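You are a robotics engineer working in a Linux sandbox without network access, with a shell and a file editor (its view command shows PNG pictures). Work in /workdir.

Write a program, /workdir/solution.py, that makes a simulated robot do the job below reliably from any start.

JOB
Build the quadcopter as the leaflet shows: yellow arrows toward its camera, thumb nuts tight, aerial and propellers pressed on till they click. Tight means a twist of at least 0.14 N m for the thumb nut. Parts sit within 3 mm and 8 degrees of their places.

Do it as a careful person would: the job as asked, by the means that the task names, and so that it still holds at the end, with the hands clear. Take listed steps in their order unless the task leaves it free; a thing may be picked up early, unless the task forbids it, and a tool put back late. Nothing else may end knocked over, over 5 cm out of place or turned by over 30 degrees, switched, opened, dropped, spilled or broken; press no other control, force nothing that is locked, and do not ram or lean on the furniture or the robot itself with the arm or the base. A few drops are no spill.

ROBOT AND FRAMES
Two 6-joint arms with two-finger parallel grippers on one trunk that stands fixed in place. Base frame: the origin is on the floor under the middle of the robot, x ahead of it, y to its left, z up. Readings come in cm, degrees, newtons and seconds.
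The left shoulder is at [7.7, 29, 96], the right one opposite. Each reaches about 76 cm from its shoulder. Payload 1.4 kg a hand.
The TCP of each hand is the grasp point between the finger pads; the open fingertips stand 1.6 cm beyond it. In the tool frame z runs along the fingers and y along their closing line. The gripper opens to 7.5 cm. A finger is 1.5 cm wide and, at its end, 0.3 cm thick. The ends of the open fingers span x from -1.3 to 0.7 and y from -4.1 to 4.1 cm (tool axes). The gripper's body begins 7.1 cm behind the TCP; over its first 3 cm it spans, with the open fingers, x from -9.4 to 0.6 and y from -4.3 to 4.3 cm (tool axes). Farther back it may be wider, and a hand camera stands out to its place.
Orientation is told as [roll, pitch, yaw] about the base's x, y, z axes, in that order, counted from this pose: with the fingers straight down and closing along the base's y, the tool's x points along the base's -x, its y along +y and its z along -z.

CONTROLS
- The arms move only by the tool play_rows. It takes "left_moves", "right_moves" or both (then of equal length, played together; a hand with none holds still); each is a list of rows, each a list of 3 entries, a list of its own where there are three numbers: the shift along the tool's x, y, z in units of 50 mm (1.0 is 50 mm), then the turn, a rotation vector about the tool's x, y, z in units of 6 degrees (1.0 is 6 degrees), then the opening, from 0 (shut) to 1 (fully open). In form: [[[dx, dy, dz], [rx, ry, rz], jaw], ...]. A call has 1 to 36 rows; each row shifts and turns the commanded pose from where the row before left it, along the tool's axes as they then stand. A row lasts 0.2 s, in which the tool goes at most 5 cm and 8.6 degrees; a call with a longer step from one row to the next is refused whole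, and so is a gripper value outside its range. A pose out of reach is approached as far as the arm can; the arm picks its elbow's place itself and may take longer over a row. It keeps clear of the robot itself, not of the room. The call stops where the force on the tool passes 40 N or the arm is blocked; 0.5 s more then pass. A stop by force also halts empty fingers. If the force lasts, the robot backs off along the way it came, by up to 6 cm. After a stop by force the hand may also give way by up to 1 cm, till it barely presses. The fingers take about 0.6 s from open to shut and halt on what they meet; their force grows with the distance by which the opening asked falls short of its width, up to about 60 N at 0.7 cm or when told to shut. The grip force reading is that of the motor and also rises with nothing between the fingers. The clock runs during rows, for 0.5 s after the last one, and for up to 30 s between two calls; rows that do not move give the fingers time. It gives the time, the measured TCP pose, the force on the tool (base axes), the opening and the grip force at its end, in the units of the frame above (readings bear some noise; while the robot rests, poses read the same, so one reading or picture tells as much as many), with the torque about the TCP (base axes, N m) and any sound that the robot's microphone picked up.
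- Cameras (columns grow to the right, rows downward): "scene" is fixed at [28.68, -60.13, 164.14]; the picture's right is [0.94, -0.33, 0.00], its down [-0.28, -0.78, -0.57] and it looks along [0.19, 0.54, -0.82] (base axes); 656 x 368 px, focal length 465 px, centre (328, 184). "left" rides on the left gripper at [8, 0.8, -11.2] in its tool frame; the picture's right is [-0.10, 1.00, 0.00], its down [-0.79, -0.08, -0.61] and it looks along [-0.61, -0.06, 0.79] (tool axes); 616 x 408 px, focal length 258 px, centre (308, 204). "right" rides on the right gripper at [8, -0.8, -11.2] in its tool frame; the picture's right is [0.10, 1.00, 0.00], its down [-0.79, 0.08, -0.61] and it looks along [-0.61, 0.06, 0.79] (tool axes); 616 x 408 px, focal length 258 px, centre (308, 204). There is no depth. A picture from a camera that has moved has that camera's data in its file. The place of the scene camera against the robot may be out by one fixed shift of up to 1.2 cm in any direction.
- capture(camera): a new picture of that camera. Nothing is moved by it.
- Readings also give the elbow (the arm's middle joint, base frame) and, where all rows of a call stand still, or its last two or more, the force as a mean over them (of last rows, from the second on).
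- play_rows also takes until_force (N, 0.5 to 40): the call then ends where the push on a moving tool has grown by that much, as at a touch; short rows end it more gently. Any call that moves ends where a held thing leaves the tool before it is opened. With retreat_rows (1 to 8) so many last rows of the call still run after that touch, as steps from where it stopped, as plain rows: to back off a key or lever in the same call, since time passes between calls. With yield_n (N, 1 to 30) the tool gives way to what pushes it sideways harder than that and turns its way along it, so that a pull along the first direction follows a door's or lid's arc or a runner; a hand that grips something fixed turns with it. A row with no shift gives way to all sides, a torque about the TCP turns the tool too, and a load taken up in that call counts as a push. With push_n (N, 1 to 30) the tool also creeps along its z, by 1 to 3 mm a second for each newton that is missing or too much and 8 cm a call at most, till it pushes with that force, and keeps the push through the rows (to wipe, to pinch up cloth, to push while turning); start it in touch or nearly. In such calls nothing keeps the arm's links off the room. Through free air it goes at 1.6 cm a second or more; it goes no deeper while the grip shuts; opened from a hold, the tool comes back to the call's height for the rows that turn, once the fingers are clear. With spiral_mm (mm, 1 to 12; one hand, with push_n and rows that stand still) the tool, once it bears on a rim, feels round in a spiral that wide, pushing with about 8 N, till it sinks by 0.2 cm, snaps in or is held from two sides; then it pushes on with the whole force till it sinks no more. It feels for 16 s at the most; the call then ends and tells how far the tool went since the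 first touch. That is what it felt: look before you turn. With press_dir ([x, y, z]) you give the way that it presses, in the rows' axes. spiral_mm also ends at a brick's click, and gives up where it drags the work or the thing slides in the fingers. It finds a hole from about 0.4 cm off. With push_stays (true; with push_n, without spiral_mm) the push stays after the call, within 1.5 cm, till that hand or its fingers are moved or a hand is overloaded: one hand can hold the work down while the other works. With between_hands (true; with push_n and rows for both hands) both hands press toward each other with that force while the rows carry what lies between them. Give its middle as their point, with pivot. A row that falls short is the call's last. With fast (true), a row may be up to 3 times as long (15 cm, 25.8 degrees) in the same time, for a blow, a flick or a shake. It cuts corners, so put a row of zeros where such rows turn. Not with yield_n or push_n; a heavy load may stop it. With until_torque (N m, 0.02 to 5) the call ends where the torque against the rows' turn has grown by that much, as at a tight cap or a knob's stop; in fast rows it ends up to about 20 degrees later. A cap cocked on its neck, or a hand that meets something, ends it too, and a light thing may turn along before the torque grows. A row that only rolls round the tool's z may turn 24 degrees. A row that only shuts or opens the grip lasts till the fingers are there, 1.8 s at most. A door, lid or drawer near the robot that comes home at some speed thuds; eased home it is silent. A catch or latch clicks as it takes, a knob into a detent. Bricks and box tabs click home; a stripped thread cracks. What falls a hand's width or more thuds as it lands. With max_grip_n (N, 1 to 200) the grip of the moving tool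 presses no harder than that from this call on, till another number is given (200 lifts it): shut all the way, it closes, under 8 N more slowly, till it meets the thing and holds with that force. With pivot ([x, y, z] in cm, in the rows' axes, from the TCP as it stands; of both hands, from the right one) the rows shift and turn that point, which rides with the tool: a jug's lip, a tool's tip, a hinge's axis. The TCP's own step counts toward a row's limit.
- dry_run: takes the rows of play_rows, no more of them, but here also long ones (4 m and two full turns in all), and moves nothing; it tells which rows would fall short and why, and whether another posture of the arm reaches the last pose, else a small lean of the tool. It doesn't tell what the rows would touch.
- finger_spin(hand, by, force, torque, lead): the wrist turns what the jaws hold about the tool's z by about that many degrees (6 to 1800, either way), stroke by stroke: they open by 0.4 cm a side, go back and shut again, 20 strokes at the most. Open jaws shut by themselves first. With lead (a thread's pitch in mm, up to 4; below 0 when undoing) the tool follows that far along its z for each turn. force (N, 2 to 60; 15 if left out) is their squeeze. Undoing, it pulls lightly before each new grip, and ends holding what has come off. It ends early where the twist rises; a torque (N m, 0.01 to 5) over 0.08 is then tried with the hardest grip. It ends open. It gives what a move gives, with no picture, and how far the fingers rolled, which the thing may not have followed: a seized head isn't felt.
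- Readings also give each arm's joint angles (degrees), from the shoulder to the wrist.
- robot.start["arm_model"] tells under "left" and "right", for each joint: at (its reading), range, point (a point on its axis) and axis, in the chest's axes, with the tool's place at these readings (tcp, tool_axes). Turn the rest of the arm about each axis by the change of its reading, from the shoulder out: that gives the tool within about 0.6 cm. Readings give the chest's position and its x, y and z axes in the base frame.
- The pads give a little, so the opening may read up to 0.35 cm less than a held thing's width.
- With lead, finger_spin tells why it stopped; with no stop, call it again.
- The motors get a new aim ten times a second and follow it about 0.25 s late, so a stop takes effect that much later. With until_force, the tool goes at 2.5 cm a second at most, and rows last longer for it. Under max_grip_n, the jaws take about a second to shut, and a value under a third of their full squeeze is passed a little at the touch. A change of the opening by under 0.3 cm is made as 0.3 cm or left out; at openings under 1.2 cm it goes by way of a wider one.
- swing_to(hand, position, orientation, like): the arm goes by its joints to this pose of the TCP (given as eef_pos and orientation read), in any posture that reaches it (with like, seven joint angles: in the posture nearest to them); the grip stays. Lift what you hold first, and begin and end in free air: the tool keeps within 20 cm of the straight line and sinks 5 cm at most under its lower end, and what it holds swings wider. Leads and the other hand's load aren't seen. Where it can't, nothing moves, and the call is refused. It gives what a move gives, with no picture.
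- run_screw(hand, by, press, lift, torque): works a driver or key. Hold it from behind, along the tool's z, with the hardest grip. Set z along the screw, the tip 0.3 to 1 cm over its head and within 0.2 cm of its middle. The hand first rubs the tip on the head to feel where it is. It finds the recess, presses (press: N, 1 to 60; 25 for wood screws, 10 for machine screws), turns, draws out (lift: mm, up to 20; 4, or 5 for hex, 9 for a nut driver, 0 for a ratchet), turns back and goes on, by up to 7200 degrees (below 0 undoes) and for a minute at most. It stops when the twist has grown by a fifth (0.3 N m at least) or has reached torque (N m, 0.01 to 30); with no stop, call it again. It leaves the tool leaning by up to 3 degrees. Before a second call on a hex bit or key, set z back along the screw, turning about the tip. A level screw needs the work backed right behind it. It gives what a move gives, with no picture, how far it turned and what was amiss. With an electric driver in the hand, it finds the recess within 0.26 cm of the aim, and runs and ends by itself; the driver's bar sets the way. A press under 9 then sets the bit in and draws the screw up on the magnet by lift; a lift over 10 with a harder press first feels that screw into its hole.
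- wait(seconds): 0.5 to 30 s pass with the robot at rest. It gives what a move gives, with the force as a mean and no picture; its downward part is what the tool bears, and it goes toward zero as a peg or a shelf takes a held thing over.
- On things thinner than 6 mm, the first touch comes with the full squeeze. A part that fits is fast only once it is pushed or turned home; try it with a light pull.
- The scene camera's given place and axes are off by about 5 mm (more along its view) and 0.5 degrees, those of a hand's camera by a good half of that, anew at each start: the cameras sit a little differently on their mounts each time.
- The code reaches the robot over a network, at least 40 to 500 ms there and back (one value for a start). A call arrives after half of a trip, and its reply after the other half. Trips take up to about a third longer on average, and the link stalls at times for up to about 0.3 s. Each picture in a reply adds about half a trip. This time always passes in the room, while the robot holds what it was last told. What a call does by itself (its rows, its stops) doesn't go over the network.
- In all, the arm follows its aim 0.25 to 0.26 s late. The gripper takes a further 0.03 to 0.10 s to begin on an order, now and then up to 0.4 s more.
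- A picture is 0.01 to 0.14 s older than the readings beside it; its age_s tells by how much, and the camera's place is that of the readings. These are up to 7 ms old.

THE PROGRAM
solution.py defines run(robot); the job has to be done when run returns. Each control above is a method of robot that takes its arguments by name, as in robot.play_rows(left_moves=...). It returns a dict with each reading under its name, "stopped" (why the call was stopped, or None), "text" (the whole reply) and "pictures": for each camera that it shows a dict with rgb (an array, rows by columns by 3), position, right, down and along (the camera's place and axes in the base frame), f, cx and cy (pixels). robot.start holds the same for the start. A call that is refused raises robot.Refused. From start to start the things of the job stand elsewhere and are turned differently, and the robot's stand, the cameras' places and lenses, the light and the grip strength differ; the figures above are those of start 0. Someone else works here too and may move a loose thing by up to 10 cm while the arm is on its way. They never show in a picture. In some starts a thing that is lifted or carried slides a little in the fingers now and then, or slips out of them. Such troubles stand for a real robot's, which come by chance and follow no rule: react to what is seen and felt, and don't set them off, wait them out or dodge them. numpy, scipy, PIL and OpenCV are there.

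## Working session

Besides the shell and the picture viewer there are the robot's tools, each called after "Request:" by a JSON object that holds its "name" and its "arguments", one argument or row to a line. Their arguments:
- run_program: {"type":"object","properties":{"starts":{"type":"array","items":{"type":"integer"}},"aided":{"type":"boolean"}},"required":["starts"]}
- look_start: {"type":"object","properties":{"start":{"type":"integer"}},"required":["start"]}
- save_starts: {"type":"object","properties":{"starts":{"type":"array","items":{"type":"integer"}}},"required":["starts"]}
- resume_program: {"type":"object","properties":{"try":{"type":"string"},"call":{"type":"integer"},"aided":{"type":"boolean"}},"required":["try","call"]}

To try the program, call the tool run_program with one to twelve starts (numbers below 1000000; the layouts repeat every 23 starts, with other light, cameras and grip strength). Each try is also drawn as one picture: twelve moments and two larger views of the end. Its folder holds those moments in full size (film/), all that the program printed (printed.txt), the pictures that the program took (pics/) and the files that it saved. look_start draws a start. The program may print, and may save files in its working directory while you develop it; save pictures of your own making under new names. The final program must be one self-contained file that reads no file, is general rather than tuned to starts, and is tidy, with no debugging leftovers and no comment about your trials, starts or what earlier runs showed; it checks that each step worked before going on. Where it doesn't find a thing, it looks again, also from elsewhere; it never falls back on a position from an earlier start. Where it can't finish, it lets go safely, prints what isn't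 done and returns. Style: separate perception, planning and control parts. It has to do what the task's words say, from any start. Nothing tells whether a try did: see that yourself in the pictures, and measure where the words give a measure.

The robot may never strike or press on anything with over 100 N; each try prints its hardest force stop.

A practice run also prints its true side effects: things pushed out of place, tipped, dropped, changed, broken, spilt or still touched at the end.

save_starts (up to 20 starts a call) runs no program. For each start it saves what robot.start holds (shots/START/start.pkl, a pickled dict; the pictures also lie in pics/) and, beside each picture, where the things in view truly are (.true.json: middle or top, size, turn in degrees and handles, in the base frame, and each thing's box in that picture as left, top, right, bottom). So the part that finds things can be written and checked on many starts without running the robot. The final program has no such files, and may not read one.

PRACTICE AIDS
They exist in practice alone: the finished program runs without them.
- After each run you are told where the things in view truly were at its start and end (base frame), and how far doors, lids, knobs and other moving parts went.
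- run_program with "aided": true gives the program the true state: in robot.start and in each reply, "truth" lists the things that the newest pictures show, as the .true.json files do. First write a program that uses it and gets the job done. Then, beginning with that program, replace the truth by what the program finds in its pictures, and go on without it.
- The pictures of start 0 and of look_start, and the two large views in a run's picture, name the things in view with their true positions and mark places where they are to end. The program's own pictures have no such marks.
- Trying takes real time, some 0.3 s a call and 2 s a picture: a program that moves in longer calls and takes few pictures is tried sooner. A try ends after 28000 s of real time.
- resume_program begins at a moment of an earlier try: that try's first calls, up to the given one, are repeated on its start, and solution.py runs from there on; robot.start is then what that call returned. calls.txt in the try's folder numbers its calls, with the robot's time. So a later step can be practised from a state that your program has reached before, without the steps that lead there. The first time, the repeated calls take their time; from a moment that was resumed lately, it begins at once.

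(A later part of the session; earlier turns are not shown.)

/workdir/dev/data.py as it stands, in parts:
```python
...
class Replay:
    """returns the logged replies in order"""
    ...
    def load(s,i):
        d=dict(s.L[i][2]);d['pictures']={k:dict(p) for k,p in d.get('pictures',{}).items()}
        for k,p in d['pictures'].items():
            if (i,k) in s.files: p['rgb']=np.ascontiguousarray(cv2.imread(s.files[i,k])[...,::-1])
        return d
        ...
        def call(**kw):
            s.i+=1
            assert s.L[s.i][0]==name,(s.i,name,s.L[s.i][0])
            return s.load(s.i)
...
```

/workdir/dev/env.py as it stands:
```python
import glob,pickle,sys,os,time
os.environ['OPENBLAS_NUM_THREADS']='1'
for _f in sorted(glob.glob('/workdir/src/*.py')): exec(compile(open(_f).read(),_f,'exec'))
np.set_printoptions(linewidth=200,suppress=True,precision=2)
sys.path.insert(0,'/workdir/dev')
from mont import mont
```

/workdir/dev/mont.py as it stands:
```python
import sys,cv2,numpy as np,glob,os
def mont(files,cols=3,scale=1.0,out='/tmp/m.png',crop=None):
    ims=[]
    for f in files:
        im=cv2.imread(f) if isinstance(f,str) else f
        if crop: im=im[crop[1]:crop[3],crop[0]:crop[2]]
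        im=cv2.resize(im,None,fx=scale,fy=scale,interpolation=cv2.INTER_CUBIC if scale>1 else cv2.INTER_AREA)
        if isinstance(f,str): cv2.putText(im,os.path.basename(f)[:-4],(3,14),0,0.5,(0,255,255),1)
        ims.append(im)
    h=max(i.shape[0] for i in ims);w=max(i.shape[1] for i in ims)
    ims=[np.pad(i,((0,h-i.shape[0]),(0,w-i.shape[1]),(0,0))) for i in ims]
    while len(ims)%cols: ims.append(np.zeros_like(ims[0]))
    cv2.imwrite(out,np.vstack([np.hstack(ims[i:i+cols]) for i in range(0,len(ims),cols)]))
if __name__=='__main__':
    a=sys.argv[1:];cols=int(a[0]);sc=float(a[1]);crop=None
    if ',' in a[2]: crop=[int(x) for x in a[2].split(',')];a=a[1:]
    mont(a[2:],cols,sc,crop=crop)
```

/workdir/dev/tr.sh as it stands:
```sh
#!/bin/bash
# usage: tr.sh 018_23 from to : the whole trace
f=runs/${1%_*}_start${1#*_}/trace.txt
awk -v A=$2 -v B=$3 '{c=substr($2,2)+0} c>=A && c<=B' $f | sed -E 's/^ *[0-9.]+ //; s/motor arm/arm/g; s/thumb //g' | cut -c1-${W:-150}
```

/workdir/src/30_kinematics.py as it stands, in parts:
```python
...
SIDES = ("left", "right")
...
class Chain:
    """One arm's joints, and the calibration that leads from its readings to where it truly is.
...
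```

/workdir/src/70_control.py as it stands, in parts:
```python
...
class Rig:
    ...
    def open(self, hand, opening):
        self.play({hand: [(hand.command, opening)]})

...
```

```bash
cd /workdir && W=125 dev/tr.sh 018_31 1150 1260 | grep -v "glide" | cut -c1-125 | head -48; cat dev/show.py | head -40
```

```text
#1152 stroke 0.10 w 1.92 z 80.84 start 0.03 [ 5. -1.3 -3.3 0.3 -1.7 0.4] 
#1156 measure [0.32] [ 0.2 0.2 -0.1 -0.1 0.6 -0.1] fix [ 0.9 3.8 -3.3 -0.2 -0.2 0. ] [ 3.1 3.9 -1.4 -0.1 -0.1 0. ]
#1156 IN PLACE front left nut [ 0.6 -0. 2.7 -0.2 -0.4 160.6] 0.32
#1156 TIGHT front left nut False [ 0.6 -0. 2.7 -0.2 -0.4 160.6]
#1157 travel right True [ 0.8 -1.1 4.8 -0. -0.3 -0.1] other (53.0,7.7,83.3) L31 b-15
#1160 measure [0.23] [-0.1 -0.1 0.7 -0.2 0.1 0. ] fix [ 2.8 1.9 -3.8 -0.1 0.5 0.4] [ 1.7 2.6 0.8 -0.2 0.6 -0.4]
#1160 TURN right 13 (53.7,-11.4,82.5) L30 b105 (52.9,-11.0,82.5) L30 b15 height 0.34
#1167 stroke 0.10 w 1.92 z 80.91 start 0.00 [ 6.3 0.8 0.7 0.2 -1.9 0.6] 
#1170 stroke 0.06 w 1.92 z 80.89 start 0.00 [ 7.9 0.6 2. 0.4 -2.4 0.8] 
#1173 !! stopped in row 12 (right hand): the torque grew by the amount asked; the commanded pose is now the measured one
#1173 stroke -0.02 w 1.92 z 80.87 start 0.01 [ 9. 1.9 2.5 0.6 -2.1 12.1] stopped in row 12 (r
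#1176 stroke 0.06 w 1.92 z 80.85 start -0.02 [ 6.1 0.5 1.2 0.5 -1.4 0.2] 
#1179 !! stopped in row 12 (right hand): the held thing left the tool; the commanded pose is now the measured one
#1179 stroke 0.01 w 0.00 z 80.83 start -0.02 [10.7 2. 9.6 1.2 -3.6 0.4] stopped in row 12 (r
#1183 measure [0.33] [-0.2 -0.6 -0.3 0.4 -0. -0. ] fix [ 4.6 1.6 -5.4 -0.5 0.2 0. ] [ 2.8 5.5 -2.5 -0.3 0. -0.4]
#1183 IN PLACE front left nut [ 0.3 -0.8 2.3 -0.1 -0.6 160.6] 0.33
#1183 TIGHT front left nut False [ 0.3 -0.8 2.3 -0.1 -0.6 160.6]
#1184 travel right True [-0.5 0.8 1.3 0.2 -0.3 -0.3] other (53.7,7.1,89.3) L21 b-7
#1187 measure [0.13] [ 0. 0.1 -0.5 -0.1 0. -0. ] fix [ 5.3 0.8 -4.2 -0.5 -0. -0.1] [ 0.3 1.1 0.1 -0.2 0.2 -0.6]
#1187 TURN right 13 (53.7,-11.4,82.5) L30 b105 (52.9,-11.0,82.5) L30 b15 height 0.18
#1197 measure [0.18] [-0.1 -0.1 -0.4 0.1 -0.1 -0. ] fix [ 5.3 0.2 -5. -0.7 0.1 -0. ] [-0.3 4.3 1.8 -0.7 -0.2 -0.5]
#1197 IN PLACE front left nut [ 0.2 -0.8 1.4 -0.2 -0.6 160.5] 0.18
#1197 TIGHT front left nut False [ 0.2 -0.8 1.4 -0.2 -0.6 160.5]
#1198 travel right True [-0.4 -0.4 3.6 0.1 -0.1 -0.2] other (49.8,5.7,82.9) L18 b12
#1201 measure [0.3] [ 0.1 -0.1 0.9 0.1 0.1 -0. ] fix [ 3.7 3.4 -4.2 -0.5 -0.5 -0.3] [ 2.1 3.4 -0.9 -0.1 0.2 -0.6]
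#1201 TURN right 13 (53.7,-11.4,82.5) L30 b105 (52.9,-11.0,82.5) L30 b15 height 0.23
#1207 stroke 0.05 w 1.92 z 80.80 start 0.02 [ 4.7 1.4 2.8 0.2 -1.7 0.8] 
#1210 !! stopped in row 12 (right hand): the torque grew by the amount asked; the commanded pose is now the measured one
#1210 stroke -0.13 w 1.92 z 80.78 start 0.02 [ 5.5 0.6 3.1 0.2 -1.5 8.8] stopped in row 12 (r
#1213 !! stopped in row 7 (right hand): the held thing left the tool; the commanded pose is now the measured one
#1213 stroke 0.05 w 0.00 z 80.76 start -0.04 [10.4 6. 9. 0.7 -2.6 40. ] stopped in row 7 (ri
#1217 measure [0.3] [ 0.5 0.2 -0.4 1. 0.2 -0.1] fix [ 3.9 2.4 -3.3 -0.3 -0.6 0.1] [ 0.5 6.3 -1.1 -0. 0.4 -0.1]
#1217 IN PLACE front left nut [ 0.8 -0.7 1.5 0.4 -2.1 160.4] 0.30
#1217 TIGHT front left nut False [ 0.8 -0.7 1.5 0.4 -2.1 160.4]
#1217 MOVE nut right (54.5,-15.5,77.1) L35 b94 -> (52.7,-4.4,82.7) L35 b-30 front right nut cost 3.2
#1218 travel right True [-0.2 -0.9 0. -0.3 -0. 0.1] other (44.1,39.3,96.0) L15 b-0
#1219 refit nut 0.23 [ 6. -0.9 0. 1.4 -0.9 9.9]
#1230 taken True w 1.92/2.10 [-2.2 -0.2 -2. -0.1 1. 0.3]
#1231 travel right True [0.2 0.6 3.1 0.3 0.1 0.3] other (58.5,14.2,85.7) L32 b-28
#1234 measure [0.26] [ 0.3 -0.1 -0.6 -0.1 1.2 0.2] fix [ 2.1 0.9 -3.1 -0.3 0.4 0.3] [ 5.9 0.4 -2.5 -0.4 -0.3 0.4]
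#1237 measure [0.27] [ 0. 0.1 -0.1 -0.1 0.5 -0.1] fix [ 2.2 0.6 -3.1 -0.4 0.4 0.3] [ 6.6 1.5 -3.2 -0.6 -0.3 0.3]
#1240 press 5 3 part [-1.5 0.3 -3.7 0.2 0.4 -0.1] F [1.5 0.9 2.4] 
#1241 press 6 3 part [-11.8 -10.3 -15.5 -3.3 2. -0.3] F [1. 2.6 9.4] 
#1242 press 5 0 part [12.2 7.5 1.7 0.4 -4.5 0.2] F [-2.3 0.1 9.5] 
#1243 press 2 0 part [12.5 8.3 14.6 0.7 -4.6 0.2] F [3. 3.5 7.7] 
#1243 fast False
#1244 press 3 0 part [ 7.6 3.8 2.9 1.7 -2.4 -0.3] F [-3.1 -1. -3.9] 
#1247 measure [0.29] [-0.9 0. 0.3 -0.1 -0.2 -0. ] fix [ 2.8 0.4 -1.6 -0.5 0.1 0.6] [ 6.4 -0.4 -1.3 -0.7 -0.5 0.5]
# show.py folder call[:kind|:all][:half size px] ...   overlays from snaps.pkl -> /tmp/m.png
exec(open('/workdir/dev/env.py').read());exec(open('/workdir/dev/data.py').read())
import types
def snap_view(r,S,c):
    s=S[c];st={k:types.SimpleNamespace(tool=t,lens=l,width=w,side=k) for k,(t,l,w) in s['stances'].items()}
    v=View(r.load(c)['pictures'][s['side']],s['side'],st);v.mat_colour=s['mat']
    B=[Body(MAT_SHAPE if n=='mat' else HOLDERS[n][0] if isinstance(n,int) else KINDS[n].shape,p,cr,KINDS.get(n)) for n,p,cr in s['bodies']]
    return v,B,[B[i] for i in s['free']]
if __name__=='__main__':
    folder=glob.glob(f'/workdir/runs/{sys.argv[1].split("_")[0]}_start{sys.argv[1].split("_")[1]}')[0];r=Replay(folder);S=pickle.load(open(folder+'/snaps.pkl','rb'));ims=[]
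    for a in sys.argv[2:]:
        c,*o=a.split(':');c=int(c)
        if c not in S:
            d=r.load(c)['pictures'];im=cv2.resize(next(iter(d.values()))['rgb'][...,::-1],(500,331))
        else:
            v,B,F=snap_view(r,S,c);st=Stage(v,B);show=[b for b in B if b.kind and norm(apply(b.seen_at(v),b.shape.middle)-apply(F[0].seen_at(v),F[0].shape.middle))<14]
            box=None
            if len(o)>0 and o[0]:
                p=np.array([float(x) for x in o[0].split(',')]);box=(*v.project(apply(F[0].seen_at(v),p[:3]))[0],p[3]*v.focal/v.project(apply(F[0].seen_at(v),p[:3]))[1])
            im=overlay(v,B,F[:1]+[b for b in show if b is not F[0]],500,pad=1.3,box=box,draw='raw' not in o)
        cv2.putText(im,str(c),(3,14),0,.5,(0,255,255),1);ims.append(im)
    mont(ims,min(3,len(ims)))
```

```bash
cd /workdir && sed -n 1,263p src/20_parts.py | sed -n '75,263p'
```

```text
            rod(0.25, (BELL_TOP, SHAFT_TOP), "mixed", at=motor, sides=8),
            lathe([(0.7, -1.6), (0.85, 0)], "dark", at=motor, sides=12),
            hole(ARM_THICK, material="mixed"), hole(ARM_THICK, (-2.06, 0), "mixed")]


def power_board_solids():
    """Origin: the middle of the underside; x points along the arrow."""
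    capacitors = [rod(0.45, (BOARD_THICK, 1.71), "dark", "white", at=(-3.07, y), sides=12) for y in (-0.7, 0.7)]
    heat_sink = box((-1.68, 1.68), (-1.61, 1.61), (BOARD_THICK, 1.49), "mixed")
    return board_solids("green") + capacitors + [heat_sink, arrow(2.65, 3.92, 0.78, BOARD_THICK)]


def deck_solids():
    """Origin: the middle of the underside; x points along the arrow."""
    block = Solid([(a * (2.5 - inset), b * (1.5 - inset), z) for a, b in CORNERS
                   for inset, z in ((0, BOARD_THICK), (0, 1.54), (0.2, 1.74))], "dark")
    socket = rod(0.76, (1.74, SOCKET_TOP), "mixed", "white", at=(-SOCKET_BACK, 0), sides=16)
    return board_solids("dark") + [block, socket, hole(SOCKET_TOP, (-SOCKET_BACK, 0)), arrow(0.78, 2.29, 1.07, 1.74)]


def ring_solids(radius, height, material):
    """Origin: the middle of the underside."""
    return [rod(radius, (0, height), material), hole(0), hole(height)]


def aerial_solids():
    """Origin: the tip of the pin; z points to the head."""
    return [lathe([(0.15, 0), (0.27, 0.2), (0.27, 1.08)], "mixed", sides=8), rod(0.62, (1.08, 1.8), "dark", sides=12),
            rod(0.3, (1.8, 5.29), "dark", sides=8), lathe([(1.9, 5.29), (1.9, 6.37), (1.52, 6.78)], "white")]


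def propeller_solids(colour, pitch):
    """Origin: the mouth of the bore; x runs along the blades."""
    a = np.arange(14) * 2 * np.pi / 14
    rim = np.c_[3.2 * np.cos(a), 0.85 * np.sin(a), 0 * a]
    blade = Solid(np.vstack([rim, [(1.6 * u, 0, 0.11 * v) for u, v in CORNERS]]), colour)
    blade = blade.placed(shift(3.13, 0, 0.54) @ turn(X, pitch))
    hub = lathe([(0.785, 0), (0.785, 1.25), (0.65, 1.78), (0.38, 2.06)], colour, sides=12)
    return [hub, hole(0), blade, blade.placed(turn(Z, np.pi))]


# Cuts through a finger in the tool's axes, with the jaws shut: z, least x, inner y, outer y.
FINGER_SECTIONS = [(1.55, -0.55, 0, 0.22), (-0.9, -2.4, 0, 0.6), (-5.2, -6.6, 0.35, 2.33), (-6.9, -8, 0.45, 2.3)]


def finger_solids(side):
    rings = [[(x, side * y, z) for x in (least, 0.6) for y in (inner, outer)] for z, least, inner, outer in FINGER_SECTIONS]
    return [Solid(a + b, "dark") for a, b in zip(rings, rings[1:])]


FINGERS = [Shape(finger_solids(side)) for side in (1, -1)]
PALM = Shape([box((-9.4, 0.6), (-4.3, 4.3), (-9, -7.1), "dark"), box((-8.5, 0.6), (-3.9, 3.9), (-7.1, -6), "dark"),
              rod(3, (-15, -9), "dark", at=(-4.4, 0), sides=8)])


def laid(shape, at):
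    """This pose, shifted so that the shape's middle is over the origin and its lowest point at the mat's height."""
    return moved(at, [*-apply(at, shape.middle)[:2], MAT_TOP - apply(at, shape.corners)[:, 2].min()])


def settled(shape, at, weight_at):
    """The pose into which a shape tips when it is let go on the mat at this one."""
    planes, down = ConvexHull(shape.corners).equations, -at[2, :3]
    for _ in range(8):
        down = planes[np.argmax(planes[:, :3] @ down / -(planes[:, :3] @ weight_at + planes[:, 3])), :3]
    return laid(shape, tipped(at, down))


class Kind:
    """One sort of part: its shape, its telling colour, and the ways in which it may lie.

    Its symmetries are the turns that leave it as it is; round parts may also spin about their z.
    A part that clicks home is first tried with a push of so many newtons.
    """

    def __init__(self, name, solids, colour, count, downs, weight_at=None, symmetries=(), is_round=False, rests_on_mat=1, push=0):
        self.name, self.shape, self.colour, self.count = name, Shape(solids), MATERIALS.index(colour), count
        self.weight_at = self.shape.middle if weight_at is None else np.array(weight_at, float)
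        self.rests = [settled(self.shape, tipped(np.eye(4), down), self.weight_at) for down in downs]
        self.symmetries, self.is_round = np.array([np.eye(4), *symmetries]), is_round
        self.rests_on_mat, self.push = rests_on_mat, push

    def gap(self, a, b):
        """How far apart the middles of two poses are, and the least turn between them in degrees."""
        twins = a @ self.symmetries
        turns = angle_between(twins[:, :3, 2], b[:3, 2]) if self.is_round else norm(rotvec(inverse(twins) @ b), axis=1)
        return norm(apply(a, self.shape.middle) - apply(b, self.shape.middle)), np.degrees(turns.min())

    def rolled(self, at):
        """The other ways in which a long part may lie on the mat along the same line."""
        poses = [settled(self.shape, at @ turn(X, angle), self.weight_at) for angle in rad([] if self.is_round else [90, 180, 270])]
        return [moved(other, (apply(at, self.weight_at) - apply(other, self.weight_at)) * [1, 1, 0]) for other in poses]

    def alike(self, a, b, distance, degrees):
        if norm(a[:3, 3] - b[:3, 3]) > distance + 2 * self.shape.radius:
            return False
        apart, turned = self.gap(a, b)
        return apart < distance and turned < degrees


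def ring_kind(name, radius, height, colour):
    flip = turn(X, np.pi, (0, 0, height / 2))
    return Kind(name, ring_solids(radius, height, colour), colour, 4, [-Z, X], symmetries=[flip], is_round=True)


MAT_SHAPE, HOLDERS = Shape(mat_solids(), spacing=1.0), tray_holders()
BASE = Kind("base plate", base_solids(), "dark", 1, [-Z])
ORANGE_ARM, BLUE_ARM = (Kind(colour + " motor arm", arm_solids(colour), colour, 2, [-Z, Y, -Y, Z], (6.3, 0, 0.8), rests_on_mat=3)
                        for colour in ("orange", "blue"))
POWER_BOARD = Kind("power board", power_board_solids(), "green", 1, [-Z, Z], (0, 0, 0.4))
DECK = Kind("controller deck", deck_solids(), "dark", 1, [-Z, Z], (0, 0, 0.5))
SPACER = ring_kind("spacer", 0.635, SPACER_TALL, "red")
NUT = ring_kind("thumb nut", 1.05, NUT_TALL, "yellow")
AERIAL = Kind("aerial", aerial_solids(), "dark", 1, [X, Z], (0, 0, 4.8), is_round=True, push=15)
GREEN_PROPELLER, WHITE_PROPELLER = PROPELLERS = [
    Kind(name, propeller_solids(name.split()[0], pitch), name.split()[0], 2, [-Z, Y], (0, 0, 0.7), [turn(Z, np.pi)],
         rests_on_mat=2, push=23) for name, pitch in BLADE_PITCH.items()]
LOOSE_KINDS = [POWER_BOARD, ORANGE_ARM, BLUE_ARM, DECK, GREEN_PROPELLER, NUT, SPACER, AERIAL, WHITE_PROPELLER]
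for _kind in (ORANGE_ARM, BLUE_ARM):
    _kind.rests.append(shift(-ORANGE_ARM.shape.middle[0], 0, MAT_TOP + PLATE_TOP))


class Slot:
    """A part's place in the drone, in the axes of the part that bears it, and how far it slides on to get there.

    It is fast once its part has clicked home or has been turned tight. It keeps the tool's poses with which it was tried.
    """

    def __init__(self, name, kind, host, at, entry):
        self.name, self.kind, self.host, self.pose, self.entry = name, kind, host, at, entry
        self.part, self.fast, self.tightenings, self.tried = None, False, 0, []

    @property
    def done(self):
        return self.part is not None and (self.fast or not (self.kind is NUT or self.kind.push))

    @property
    def goal(self):
        return (self.host.part.pose if self.host.part else self.host.goal) @ self.pose

    def holds(self, at):
        """Whether a part at this pose sits in the slot; a nut may still have to be turned down."""
        miss = inverse(self.goal) @ at
        if self.kind.is_round or self.kind.push:
            miss = min(miss @ self.kind.symmetries, key=lambda twin: -twin[2, 2])
            turned = angle_between(miss[:3, 2], Z)
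        else:
            turned = norm(rotvec(miss))
        return norm(miss[:2, 3]) < 0.25 and -0.25 < miss[2, 3] < (self.entry if self.kind is NUT else 0.25) and turned < rad(6)


class Seat:
    """A slot with the spin that its part is given; it follows what the pictures show of the part that bears it."""

    def __init__(self, slot, spin):
        self.slot, self.spin = slot, spin

    @property
    def pose(self):
        return self.slot.goal @ self.spin

    def raised(self, height):
        return self.pose @ shift(z=height)

    def height_of(self, at):
        return at[2, 3] - self.pose[2, 3]


def leaflet_steps(base):
    """The slots of each step of the leaflet, in its order, for the base plate that the pictures show."""
    plate = Slot(BASE.name, BASE, None, None, 0)
    plate.part = base
    corners = ["front left", "front right", "rear right", "rear left"]
    posts = [shift(a * POST_PITCH, b * POST_PITCH) @ turn(Z, math.atan2(b, a)) for a, b in CORNERS]
    levels = np.cumsum([0.1, ARM_THICK, BOARD_THICK, SPACER_TALL, BOARD_THICK])

    def on_posts(kinds, level):
        return [Slot(f"{corner} {kind.name}", kind, plate, post @ shift(z=level), POST_TOP - level)
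                for corner, kind, post in zip(corners, kinds, posts)]

    def board(kind, level):
        return Slot(kind.name, kind, plate, shift(z=level), POST_TOP - level)

    arms, deck = on_posts([ORANGE_ARM] * 2 + [BLUE_ARM] * 2, levels[0]), board(DECK, levels[3])
    aerial = Slot(AERIAL.name, AERIAL, deck, shift(-SOCKET_BACK, 0, SOCKET_SEAT), SOCKET_TOP - SOCKET_SEAT)
    propellers = [Slot(f"{corner} {kind.name}", kind, arm, shift(MOTOR_OUT, 0, SHAFT_SEAT), SHAFT_TOP - SHAFT_SEAT)
                  for corner, kind, arm in zip(corners, PROPELLERS * 2, arms)]
    return [arms, [board(POWER_BOARD, levels[1])], on_posts([SPACER] * 4, levels[2]), [deck],
            on_posts([NUT] * 4, levels[4]), [aerial], propellers]
```

```bash
cd /workdir && cat > /tmp/v.py <<'E'
# v.py run call... : raw pictures side by side
exec(open('/workdir/dev/env.py').read());exec(open('/workdir/dev/data.py').read())
a=sys.argv[1];r=Replay(f'/workdir/runs/{a.split("_")[0]}_start{a.split("_")[1]}');ims=[]
for c in sys.argv[2:]:
    c=int(c)
    while not r.L[c][2].get('pictures'): c+=1
    im=next(iter(r.load(c)['pictures'].values()))['rgb'][...,::-1];im=(255*(im/255.)**0.75).astype(np.uint8).copy()
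    cv2.putText(im,str(c),(3,14),0,.5,(0,255,255),1);ims.append(im)
mont(ims,2 if len(ims)<5 else 3)
E
cp /tmp/v.py dev/v.py; python3 dev/v.py 018_31 1155 1216 1236 1246
```

```text
(no output)
```

View /tmp/m.png

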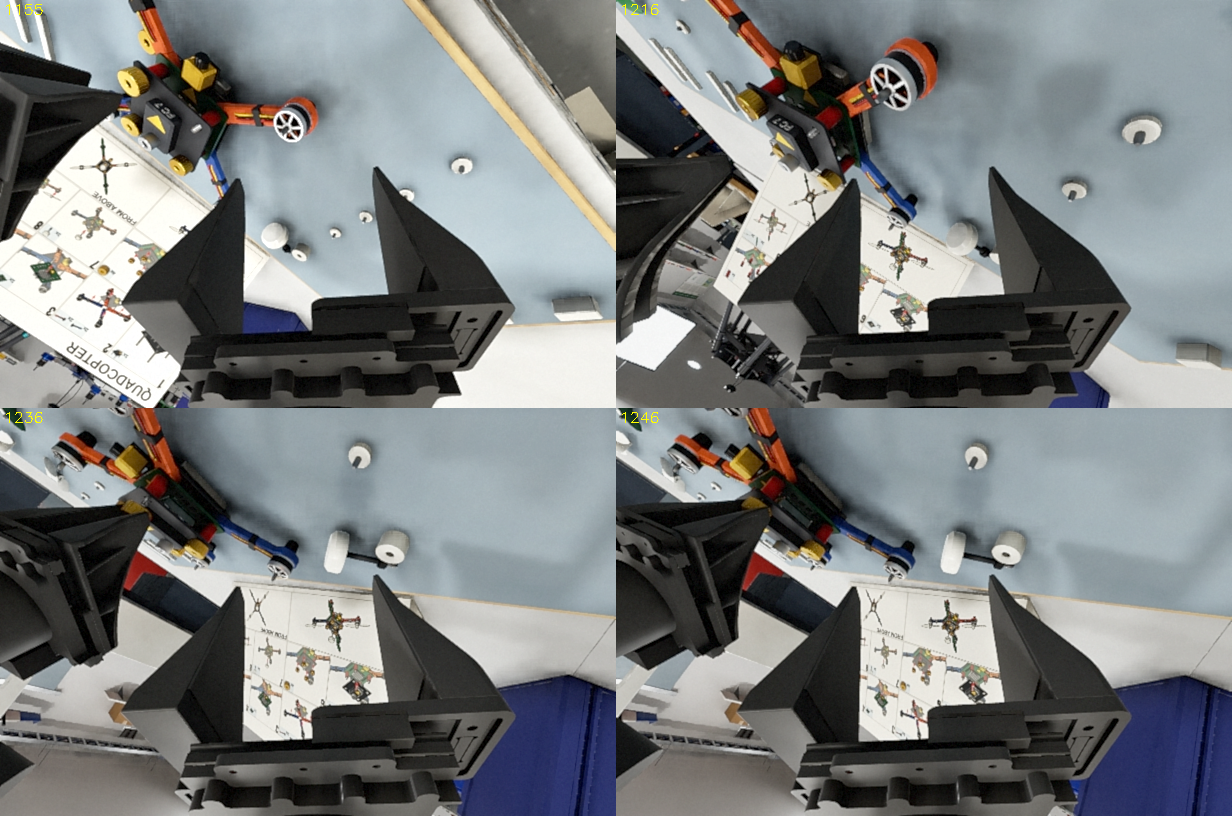

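```bash
cd /workdir && sed -n 1,70p src/20_parts.py
```

```text
# =========================================================================================== parts

# Each material's colour relative to the mat's: hue and its spread, range of saturation, range of lightness.
COLOURS = {"mat": (0, 0, (0, 0), (0.55, 1.25)), "white": (27, 10, (0.09, 0.16), (0.55, 1.8)),
           "dark": (5, 20, (0.04, 0.11), (0, 0.7)), "red": (0, 5, (0.6, 2), (0.08, 0.85)),
           "orange": (20, 5, (0.7, 1.6), (0.2, 1.25)), "yellow": (52, 9, (0.4, 1.2), (0.2, 1.5)),
           "green": (143, 12, (0.25, 0.9), (0.08, 0.8)), "blue": (223, 8, (0.4, 1.2), (0.12, 1.1)),
           "wood": (33, 4, (0.28, 0.48), (0.6, 1.4))}
MATERIALS = [*COLOURS, "mixed"]
MAT, WHITE, DARK, YELLOW, WOOD, MIXED = map(MATERIALS.index, ("mat", "white", "dark", "yellow", "wood", "mixed"))
MAT_TOP, TABLE_TOP = 75.0, 74.4
CORNERS = [(1, 1), (1, -1), (-1, -1), (-1, 1)]

PLATE_TOP, POST_PITCH, POST_TOP = 1.6, 3.0, 4.6
ARM_THICK, BOARD_THICK, SPACER_TALL, NUT_TALL, THREAD_PITCH = 1.0, 0.3, 2.2, 1.2, 0.08
MOTOR_OUT, BELL_TOP, SHAFT_SEAT, SHAFT_TOP = 8.82, 2.38, 2.88, 3.7
SOCKET_BACK, SOCKET_SEAT, SOCKET_TOP = 1.2, 1.9, 2.9
BLADE_PITCH = {"green propeller": -0.31, "white propeller": 0.31}


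def hole(height, at=(0, 0), material="dark"):
    """The mouth of a bore, as a spot on the face that it opens in."""
    return rod(0.3, (height - 0.01, height + 0.01), material, at=at, sides=10)


def board_solids(material):
    outline = [(a * x, b * y) for a, b in CORNERS for x, y in ((4.11, 3.82), (3.82, 4.11))]
    holes = [hole(BOARD_THICK, (a * POST_PITCH, b * POST_PITCH), "mixed") for a, b in CORNERS]
    return [prism(outline, (0, BOARD_THICK), material)] + holes


def arrow(tail, tip, half_width, height):
    return prism([(tail, -half_width), (tail, half_width), (tip, 0)], (height - 0.01, height + 0.01), "yellow")


def mat_solids():
    """The mat on its wooden board. Origin: the middle of its top."""
    return [box((-19, 19), (-44, 44), (-0.6, -0.05), "wood"), box((-18.47, 18.47), (-43.48, 43.48), (-0.05, 0), "mat")]


def tray_holders():
    """The holders that are fixed on the mat, as shapes and their places on it."""
    pin = Shape([rod(0.72, (0, 0.5), "white", sides=12), rod(0.2, (0.5, 1.4), "mixed", sides=6)])
    rest = Shape([box((-1.5, 1.5), (-0.6, 0.6), (0, PLATE_TOP), "white")])
    rail = Shape([box((-3.5, 3.5), (-0.4, 0.4), (0, 0.8), "white")])
    cup = Shape([rod(1.3, (0, 1.5), "white", sides=16), hole(1.5)])
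    holders = [(cup, shift(10, 21.5))]
    for k in range(4):
        holders += [(rest, shift(7.5 - 7 * k, 40)), (pin, shift(2 - 5.5 * k, 21.5))]
        holders += [(pin, shift(1.5 - 5.5 * k, y)) for y in (-23.5, -36)]
    return holders + [(rail, shift(11.5, y + side)) for y in (-23.5, -36) for side in (-1.8, 1.8)]


def base_solids():
    """Origin: the middle of the plate's top; x points to the camera."""
    solids = [box((-4.1, 4.1), (-4.1, 4.1), (-0.2, 0), "dark"), box((-3.9, 4.5), (-2.27, 2.27), (-1.6, -0.2), "mixed"),
              box((4.48, 6.31), (-0.95, 0.95), (0.15, 1.97), "yellow"),
              rod(0.6, (6.31, 7.16), "dark", sides=12).placed(shift(z=1.15) @ turn(Y, np.pi / 2))]
    for a, b in CORNERS:
        post = (a * POST_PITCH, b * POST_PITCH)
        solids += [rod(0.24, (0, 3.2), "dark", at=post, sides=8),
                   lathe([(0.24, 3.2), (0.24, POST_TOP - 0.1), (0.17, POST_TOP)], "mixed", at=post, sides=8),
                   lathe([(0.19, 0), (0.19, 0.65), (0.1, 0.9)], "mixed", at=(a * 1.55, b * 1.55), sides=8)]
    return solids


def arm_solids(colour):
    """Origin: the lower mouth of the hole for the post; x points to the motor."""
```

```bash
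cd /workdir && cat > /tmp/nest.py <<'E'
exec(open('/workdir/dev/env.py').read());exec(open('/workdir/dev/data.py').read())
r=Replay('/workdir/runs/018_start23');ch={k:Chain(r.start,k) for k in SIDES};V=[]
for c in range(1500,len(r.L)):
    for k,p in r.L[c][2].get('pictures',{}).items():
        if k=='scene': continue
        d=np.array([55.5,2,75.5])-np.array(p['position']);z=d@p['along'];u=308+258*(d@p['right'])/z;v=204+258*(d@p['down'])/z
        if z>0 and 100<u<520 and 50<v<140: V.append((z,c,u,v))
V.sort();ims=[];used=[]
for z,c,u,v in V:
    if any(abs(c-x)<60 for x in used): continue
    used.append(c);im=next(iter(r.load(c)['pictures'].values()))['rgb'][...,::-1];h=8*258/z
    M=np.array([[250/h,0,250-250/h*u],[0,250/h,250-250/h*v]]);ims.append(cv2.warpAffine(im.copy(),M,(500,500),flags=cv2.INTER_CUBIC))
    if len(ims)==3: break
print(used);mont(ims,3)
E
python3 /tmp/nest.py
```

```text
[1613, 1537, 1682]
```

View /tmp/m.png

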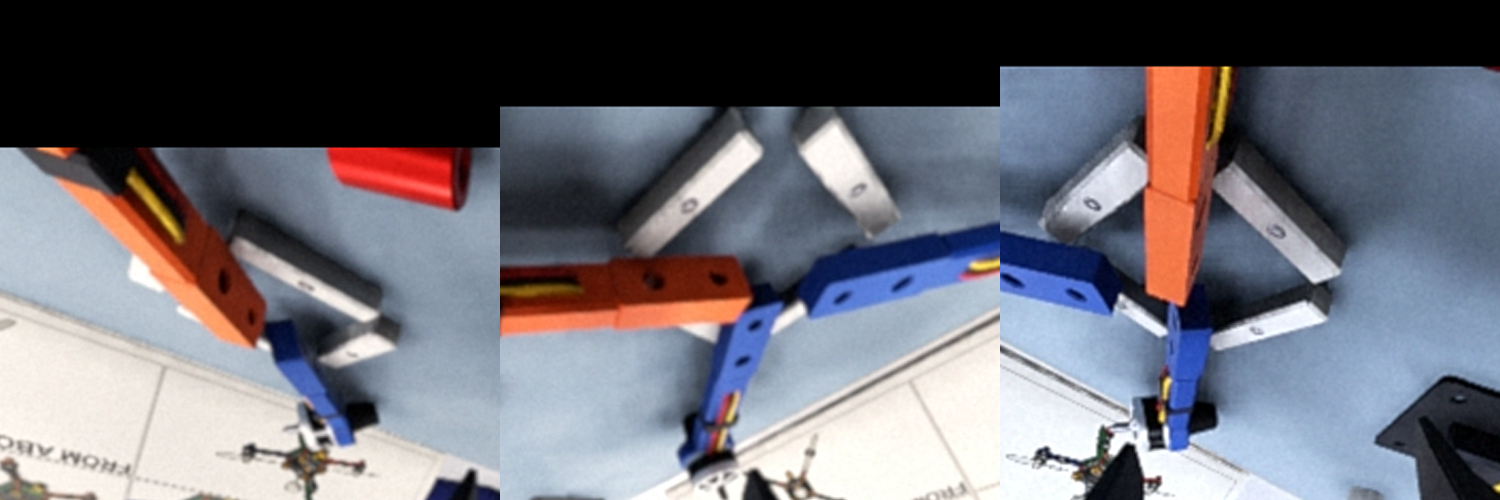

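```bash
cd /workdir && W=118 dev/tr.sh 018_28 604 642 | grep -vE "REGAIN|travel" | sed -E 's/ fix .*//' | head -40; echo; W=118 dev/tr.sh 018_23 292 345 | grep -vE "glide|travel" | sed -E 's/ fix .*//' | head -30
```

```text
#608 measure [0.3] [-0.1 -0. -0.1 -0.2 0.6 0.2]
#608 IN PLACE controller deck [ 0.4 -0.4 -0.2 -0. 0.2 0.2] 0.30
#608 INSPECTED 3 True
#608 MOVE nut left (40.3,-1.9,77.0) L45 b-92 -> (59.0,-0.9,82.5) L45 b-60 rear left nut cost 2.8
#610 refit nut 0.27 [-1. -2.6 -0.3 3.2 -1.2 4.9]
#611 glide [ -7.1 -6.4 -15.6 3. -0.8 4.9] miss [ 0.8 0.1 0.4 -0.2 -0.2 0.1] F [0.1 0.8 0.1] 
#613 glide [-1.1 -0.4 -2.7 0.2 -0.1 0.6] miss [-0.2 0.2 -0.6 0.1 0.1 -0.1] F [-1.1 1.7 1.6] 
#614 glide [ 0.8 -9.6 -12.4 -0.1 -0.1 0.1] miss [-1.3 0.4 0.1 0.1 0.3 -0.2] F [-0.4 0.8 0.3] 
#615 glide [ 1.3 -0.4 -1.1 -0.1 -0.3 0.2] miss [-0.8 -0.6 -0.3 -0.2 0.2 0.2] F [-1. 1.1 2.4] 
#617 glide [ 0. 0. 30. 0. 0. 0.] miss [-0.4 0.5 1.1 0. -0.2 -0. ] F [ 1.9 -1.2 -1.4] 
#618 taken True w 1.92/2.10 [-0.7 0. 0.1 0.1 -2.1 -0.2]
#620 glide [ -1.9 -0.7 -12.7 0. 0.4 0.3] miss [ 0. -0.5 -0.1 0. 0.1 0.1] F [ 3. -0.2 1. ] 
#622 measure [0.2] [ 0.6 0. -1.3 0.2 4.1 -0.4]
#623 glide [-0.8 -2. -8.7 -3.5 -2.6 -0.8] miss [-0.7 -0.2 1.1 -0.3 -0.2 0. ] F [ 5.6 -3.3 0.2] 
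#625 measure [0.15] [ 0.8 0. -1.7 -0.1 1.6 0.3]
#626 glide [ 2.3 1.6 -3.2 -1.3 -0.4 0.4] miss [-0.6 0.2 2.7 0.3 0. -0. ] F [ 0.1 -0.8 -0.5] 
#627 glide [ 0.6 -0.2 -2.7 -0.3 -0. 0. ] miss [ 0.2 0.2 -2.9 0.1 -0. -0.1] F [-0.2 0.9 0.3] 
#628 press 5 3 part [-0.9 -0. -2.1 -0. 0.2 0.3] F [-2.3 -0.3 3.7] 
#629 press 6 3 part [-14.7 6.3 -23.5 1.9 4.8 0.3] F [ 7.7 -2. -0.6] 
#630 press 5 0 part [ 9.3 -4.1 16.3 -1.1 -2.7 -0.1] F [ 2.3 -1. 1.2] 
#631 press 2 0 part [ 3. -4.8 15.2 -1.4 -0.7 -0.3] F [-8.3 3.9 5.1] 
#631 fast False
#632 press 3 0 part [ 22.3 -14.2 49.3 -4. -8.5 -2.4] F [1.1 0.9 3.1] 
#633 glide [-20.2 12.7 -46.7 4. 8.5 2.4] miss [-9.2 1.8 -3.4 0. 2.8 -0.3] F [-1.1 1.9 2.8] 
#635 measure [0.12] [ 1.3 -0.2 -0.2 0.1 1.5 0.2]
#636 glide [ 9.4 -3.7 2.3 -1.4 -3.4 0.9] miss [-8.5 4.8 -2.6 0.8 2.6 -0. ] F [-4.7 2.1 3.3] 
#637 glide [ 8.5 -4.8 2.6 -0.8 -2.6 0. ] miss [-9.3 3.1 -2.2 0.7 2.6 -0.1] F [-1.8 2.1 4.9] 
#638 press 5 3 part [-10.6 4.2 -1.6 0.7 3. -0.2] F [-13.1 7.4 7. ] 
#639 press 6 3 part [-7.7 3.2 -2. 0.6 2.5 0.4] F [10.4 -2.1 1.2] 
#640 press 5 0 part [ 2.4 -0.4 -2.6 0.2 -0.2 0.2] F [ 1.4 -0.7 -0.5] 
#641 press 2 0 part [ 5.6 -1.4 5.8 -0.3 -1.5 0.1] F [-5.3 2.3 0.5] 
#641 fast False
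#642 press 3 0 part [ 1.9 -0.5 6.8 -0.5 -1.4 -0. ] F [-10.2 5.1 -0.2] 

#293 measure [0.27] [-0.1 -0. 0.1 0. -0.1 -0. ]
#296 press 5 3 part [ 1.9 -0.6 5.6 -0.2 -0.2 -0.1] F [-1.5 0. 7.1] 
#297 press 3 0 part [ 1.7 0.5 5.1 0.1 -0.3 -0. ] F [-0.1 -1.2 0.9] 
#300 measure [0.28] [-0.1 -0. 0. 0.1 0. -0.1]
#303 press 5 3 part [ 2.1 -1.7 5.6 -0.7 -0.4 -0.1] F [ 2.1 -1.2 7.7] 
#304 press 3 0 part [ 1.9 -1.8 5.2 -0.4 -0.5 0.2] F [ 5.7 -3.6 2.4] 
#307 press 5 3 part [ 2.4 -2.1 5.7 -0.8 -0.4 -0. ] F [ 4.3 -3.7 6.9] 
#308 press 3 0 part [ 0.5 -0.2 4. -0.2 -0.2 0.1] F [-4.7 3.8 1.6] 
#311 press 5 3 part [ 3.2 -0.2 4.7 -0.6 -0.4 0.2] F [-6.6 6.2 6.5] 
#312 press 3 0 part [ 2.5 0.2 4.3 -0.2 -0.5 0.1] F [-2.4 3.1 0.9] 
#315 press 5 3 part [ 1.5 -2.1 5.2 -0.4 -0.3 0.1] F [ 2.4 -1.7 7.7] 
#316 press 3 0 part [ 2.2 -0.5 4.2 -0.3 -0.4 0.2] F [-3.5 3.5 1.6] 
#319 measure [0.28] [ 0.1 -0. -0. 0. 0.4 -0.1]
#322 press 5 3 part [ 2.4 -3.5 4.7 -0.6 -0.7 -0.1] F [ 2.4 -1.5 9.3] 
#323 press 3 0 part [ 2.7 -0.4 4.4 -0.2 -0.5 0.2] F [ 4.1 -4.4 2.8] 
#326 press 5 3 part [ 4.4 -3.7 4.4 -1. -0.8 -0. ] F [-2.9 1.6 9.3] 
#327 press 3 0 part [ 3.5 -3. 3.6 -0.5 -0.6 -0.1] F [-2.7 1.9 3. ] 
#330 press 5 3 part [ 2.8 -3. 4.3 -0.6 -0.5 -0.2] F [-7.9 5.6 9.4] 
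#331 press 3 0 part [ 2.4 -0.7 3.4 -0.4 -0.5 -0. ] F [-4.1 2.9 1.7] 
#334 press 5 3 part [ 1.6 -2.8 3.8 -0.8 -0.1 -0.2] F [-7.1 4.6 8.6] 
#335 press 3 0 part [ 1.8 -1.6 3.4 -0.5 -0.4 -0.2] F [-2.1 0.7 3.1] 
#335 engaged False
#341 measure [0.27] [ 0.2 -0. -0. -0. 0.8 -0.2]
#344 measure [0.27] [ 0.1 0. -0.1 0. 0.2 0. ]
```

```bash
cd /workdir && cat > dev/j.py <<'E'
# j.py run side call... : readings
import pickle,sys,numpy as np
np.set_printoptions(linewidth=200,suppress=True,precision=1)
a=sys.argv[1];L=pickle.load(open(f'/workdir/runs/{a.split("_")[0]}_start{a.split("_")[1]}/log.pkl','rb'));k=sys.argv[2]
for c in sys.argv[3:]:
  for c in (range(int(c.split('-')[0]),int(c.split('-')[1])+1) if '-' in c else [int(c)]):
    n,kw,d=L[c]
    if k+'_eef_pos' not in d or n=='capture': continue
    rows=kw.get(k+'_moves',[]);s=np.sum([np.r_[np.array(r[0])*50,np.array(r[1])*6] for r in rows],0) if rows else ''
    print(c,len(rows),s,'|',np.array(d[k+'_eef_pos']),np.delete(d[k+'_joint angles'],2),'w',d[k+'_width'],'F',np.array(d[k+'_ft_force']),(d['stopped'] or '')[:30])
E
python3 dev/j.py 018_28 left 627-633; python3 dev/j.py 018_31 right 1240-1243; cat src/30_kinematics.py | sed -n 1,150p
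```

```text
627 2 [ 8.6 -0.9  6.4  0.4  0.5 -0.4] | [58.8 -0.3 82.1] [ 24.9  58.4  62.3  19.3  65.3 -26.9] w 1.92 F [-0.2  0.9  0.3] 
628 5 [21.8 -6.7  4.9  0.7  3.5 -1.6] | [58.7 -0.3 81.9] [ 25.1  58.3  62.9  18.7  65.5 -26.3] w 1.92 F [-2.3 -0.3  3.7] 
629 6 [-20.9  11.8  -6.3  13.9  -3.2  15.8] | [57.6  0.3 79.8] [ 22.3  75.9  29.8  51.   51.4 -47.8] w 1.92 F [ 7.7 -2.  -0.6] 
630 5 [  8.5 -12.2  -2.9   2.4   2.4  -3.1] | [58.5 -0.  82.6] [ 22.3  75.4  25.3  53.2  51.3 -47.9] w 1.92 F [ 2.3 -1.   1.2] 
631 2 [14.  -0.3 13.9  0.3  0.5 -0.5] | [57.9 -0.1 81.3] [ 22.4  76.5  25.9  53.1  50.3 -47.6] w 1.92 F [-8.3  3.9  5.1] 
632 5 [-33.2   9.2 -18.4 -18.3  -3.8  -9.7] | [61.  -1.6 87.1] [ 24.8  55.2  62.   14.   63.5 -28.4] w 1.98 F [1.1 0.9 3.1] 
633 8 [ 6.7 -2.9  2.1  0.3  0.7 -0.4] | [57.8 -0.1 82.2] [ 24.9  57.9  62.1  22.2  64.1 -26.2] w 1.92 F [-1.1  1.9  2.8] 
1240 5 [14.6 -5.3  9.3  1.4  2.4 -1.3] | [52.6 -5.8 82.2] [ 33.4  56.1  59.5  50.4 121.7  60.1] w 1.92 F [1.5 0.9 2.4] 
1241 7 [ 21.  -31.3  29.2  20.   -0.2  11.1] | [51.6 -6.7 80.9] [ 34.5  77.3  21.2  85.8 127.4  85.5] w 1.92 F [1.  2.6 9.4] 
1242 5 [-3.4 -1.3 -2.  -0.1 -1.6  0.4] | [52.7 -6.  82.2] [ 35.1  74.7  24.1  81.8 129.6  85.9] w 1.92 F [-2.3  0.1  9.5] 
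1243 2 [ -8.5   8.1 -10.8  -2.6  -0.    1.9] | [52.8 -5.9 82.2] [ 35.1  75.1  23.1  82.4 129.6  86. ] w 1.92 F [3.  3.5 7.7] 


# ====================================================================================== kinematics

SIDES = ("left", "right")
FINGERS_DOWN = np.diag([-1.0, 1.0, -1.0])
MOVING_JOINTS = [0, 1, 3, 4, 5, 6]
FULL_OPENING = 7.5


def read_pose(reply, side):
    spin = Rotation.from_euler("xyz", reply[side + "_orientation"], degrees=True).as_matrix()
    return pose(spin @ FINGERS_DOWN, reply[side + "_eef_pos"])


def read_joints(reply, side):
    return rad(reply[side + "_joint angles"])[MOVING_JOINTS]


def lens_pose(picture):
    axes = np.array([picture["right"], picture["down"], picture["along"]]).T
    return pose(Rotation.from_matrix(axes).as_matrix(), picture["position"])


class Chain:
    """One arm's joints, and the calibration that leads from its readings to where it truly is.

    The calibration holds six joint offsets, the give of four joints under the hand's weight, and the
    steps from the stated to the true place of the camera on the hand and of the arm in the room.
    """
    STRETCHED = rad([0, 90, 0, 0, 90, 0])
    INWARD = rad(58)  # Swung farther inward, the arm would meet the trunk.
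    STIFFNESS = np.array([8000, 8000, 8000, 1000, 1000, 1000])  # N cm for each radian
    USUAL = np.r_[np.zeros(6), rad([0.008, 0.0, 0.035, 0.04]), np.zeros(12)]
    SPREAD = np.r_[rad([1, 1.5, 1.5, 2.5, 2, 2]), rad([0.01, 0.01, 0.03, 0.04]),
                   [0.25] * 3, rad([0.3] * 3), [0.8] * 3, rad([1.0] * 3)]

    def __init__(self, start, side):
        model = start["arm_model"][side]
        chest = pose(np.array(start["chest axes"]).T, start["chest position"])
        self.side, self.sign = side, 1 if side == "left" else -1
        self.rest = rad(model["at"])[MOVING_JOINTS]
        self.limits = rad(model["range"])[MOVING_JOINTS]
        self.limits[0, 1] = self.INWARD
        self.points = apply(chest, np.array(model["point"])[MOVING_JOINTS])
        self.axes = unit(np.array(model["axis"])[MOVING_JOINTS] @ chest[:3, :3].T)
        self.tool = chest @ pose(Rotation.from_matrix(np.array(model["tool_axes"]).T).as_matrix(), model["tcp"])
        self.mount = inverse(read_pose(start, side)) @ lens_pose(start["pictures"][side])
        self.calibration = self.USUAL.copy()
        tool, points, _ = self.forward(self.STRETCHED)
        self.foot = np.r_[points[0, :2], points[1, 2]]
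        upper, fore = points[2] - points[1], points[3] - points[2]
        wrist = np.array([points[4, 0], points[5, 1], points[5, 2]])
        self.lengths = points[1, 0] - points[0, 0], norm(upper), norm(fore), wrist[0] - points[3, 0]
        self.crook = math.atan2(fore[2], fore[0])
        self.wrist = apply(inverse(tool), wrist)

    def forward(self, joints):
        """The tool's pose, and a point on and the direction of each joint's axis."""
        t, points, axes = np.eye(4), [], []
        for i in range(6):
            t = t @ turn(self.axes[i], joints[..., i] - self.rest[i], self.points[i])
            points.append(apply(t, self.points[i]))
            axes.append(t[..., :3, :3] @ self.axes[i])
        return t @ self.tool, np.stack(points, -2), np.stack(axes, -2)

    def solve(self, tool):
        """The joint angles that forward takes to these poses, and how much longer the arm could stretch there."""
        step, upper, fore, hand = self.lengths
        x, y, z = np.moveaxis(apply(tool, self.wrist) - self.foot, -1, 0)
        out = np.hypot(x, y)
        across = (x[..., None] * tool[..., 1, :3] - y[..., None] * tool[..., 0, :3]) / out[..., None]
        pitch = np.arctan2(-tool[..., 2, 2], (x * tool[..., 0, 2] + y * tool[..., 1, 2]) / out)
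        out, up = out - step - hand * np.cos(pitch), z + hand * np.sin(pitch)
        span = np.hypot(out, up)
        bend = np.arccos(np.clip((span ** 2 - upper ** 2 - fore ** 2) / (2 * upper * fore), -1, 1))
        shoulder = np.arctan2(out, up) - np.arctan2(fore * np.sin(bend), upper + fore * np.cos(bend))
        elbow = bend + self.crook
        joints = [-self.sign * np.arctan2(y, x), shoulder, elbow, wrap(pitch + np.pi / 2 - shoulder - elbow),
                  np.pi / 2 + self.sign * np.arcsin(np.clip(across[..., 2], -1, 1)),
                  self.sign * np.arctan2(-across[..., 0], across[..., 1])]
        return np.stack(joints, -1), upper + fore - span

    def _loads(self, joints):
        """The lever of the hand's weight about the four joints that give under it."""
        tool, points, axes = self.forward(joints)
        lever = apply(tool, [-3, 0, -9])[..., None, :] - points
        return np.sum(axes * np.cross(lever, -Z), -1)[..., 1:5]

    def slack(self, joints):
        """True joint angles less the read ones."""
        error = np.zeros(np.shape(joints)) + self.calibration[:6]
        error[..., 1:5] += self.calibration[6:10] * self._loads(joints)
        return error

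    def joints_for(self, tool):
        """The joint readings at which the tool truly has these poses."""
        true = self.solve(inverse(self.placement()) @ tool)[0]
        return true - self.slack(true)

    def room(self, tool):
        """How far the tool can move at these poses before the arm meets a limit (below 0: out of reach)."""
        true, spare = self.solve(inverse(self.placement()) @ tool)
        joints = true - self.calibration[:6]
        to_limit = np.minimum(joints - self.limits[:, 0], self.limits[:, 1] - joints).min(-1) - rad(1)
        to_straight = joints[..., 2] - self.crook - rad(12)
        return np.minimum(np.minimum(spare - 0.25, 10 * to_straight), 20 * to_limit)

    def within_limits(self, joints, margin, least_bend):
        joints = np.clip(joints, self.limits[:, 0] + margin, self.limits[:, 1] - margin)
        joints[..., 2] = np.maximum(joints[..., 2], self.crook + least_bend)
        return joints

    def reachable(self, tools):
        """These poses, with those out of reach replaced by what the joints' limits allow."""
        nearest = self.true_tool(self.within_limits(self.joints_for(tools), rad(1), rad(12)))
        return np.where(self.room(tools)[:, None, None] < 0, nearest, tools)

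    def command_for(self, tool):
        """The poses that the arm reads when its tool truly has these."""
        joints = self.joints_for(tool)
        return self.forward(joints)[0] @ inverse(self.true_tool(joints)) @ tool

    def lead(self, joints, point, aslant=False):
        """How far the joints' commands must lead for a point in the tool's axes to press down with 1 N.

        Aslant, it also presses sideways, as far as that spares the soft joints.
        """
        tool, points, axes = self.forward(joints)
        levers = tool[..., :3, 3] + (tool[..., :3, :3] @ np.asarray(point)[..., None])[..., 0]
        rates = np.cross(axes, levers[..., None, :] - points) / self.STIFFNESS[:, None]
        level, down = rates[..., :2], -rates[..., 2:]
        across = np.swapaxes(level, -1, -2)
        return (down - aslant * level @ np.linalg.solve(across @ level + 1.3e-4 * np.eye(2), across @ down))[..., 0]

    def true_tool(self, joints):
        return self.placement() @ self.forward(joints + self.slack(joints))[0]

    def corrected(self, read, joints):
        """The true pose of the tool when it reads so."""
        return self.true_tool(joints) @ inverse(self.forward(joints)[0]) @ read

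    def true_mount(self):
        return self.mount @ nudge(self.calibration[10:16])

    def placement(self):
        return shift(*self.foot) @ nudge(self.calibration[16:]) @ shift(*-self.foot)

    def sensitivity(self, joints):
        """The motion of the tool in the base frame for each value of the calibration."""
```

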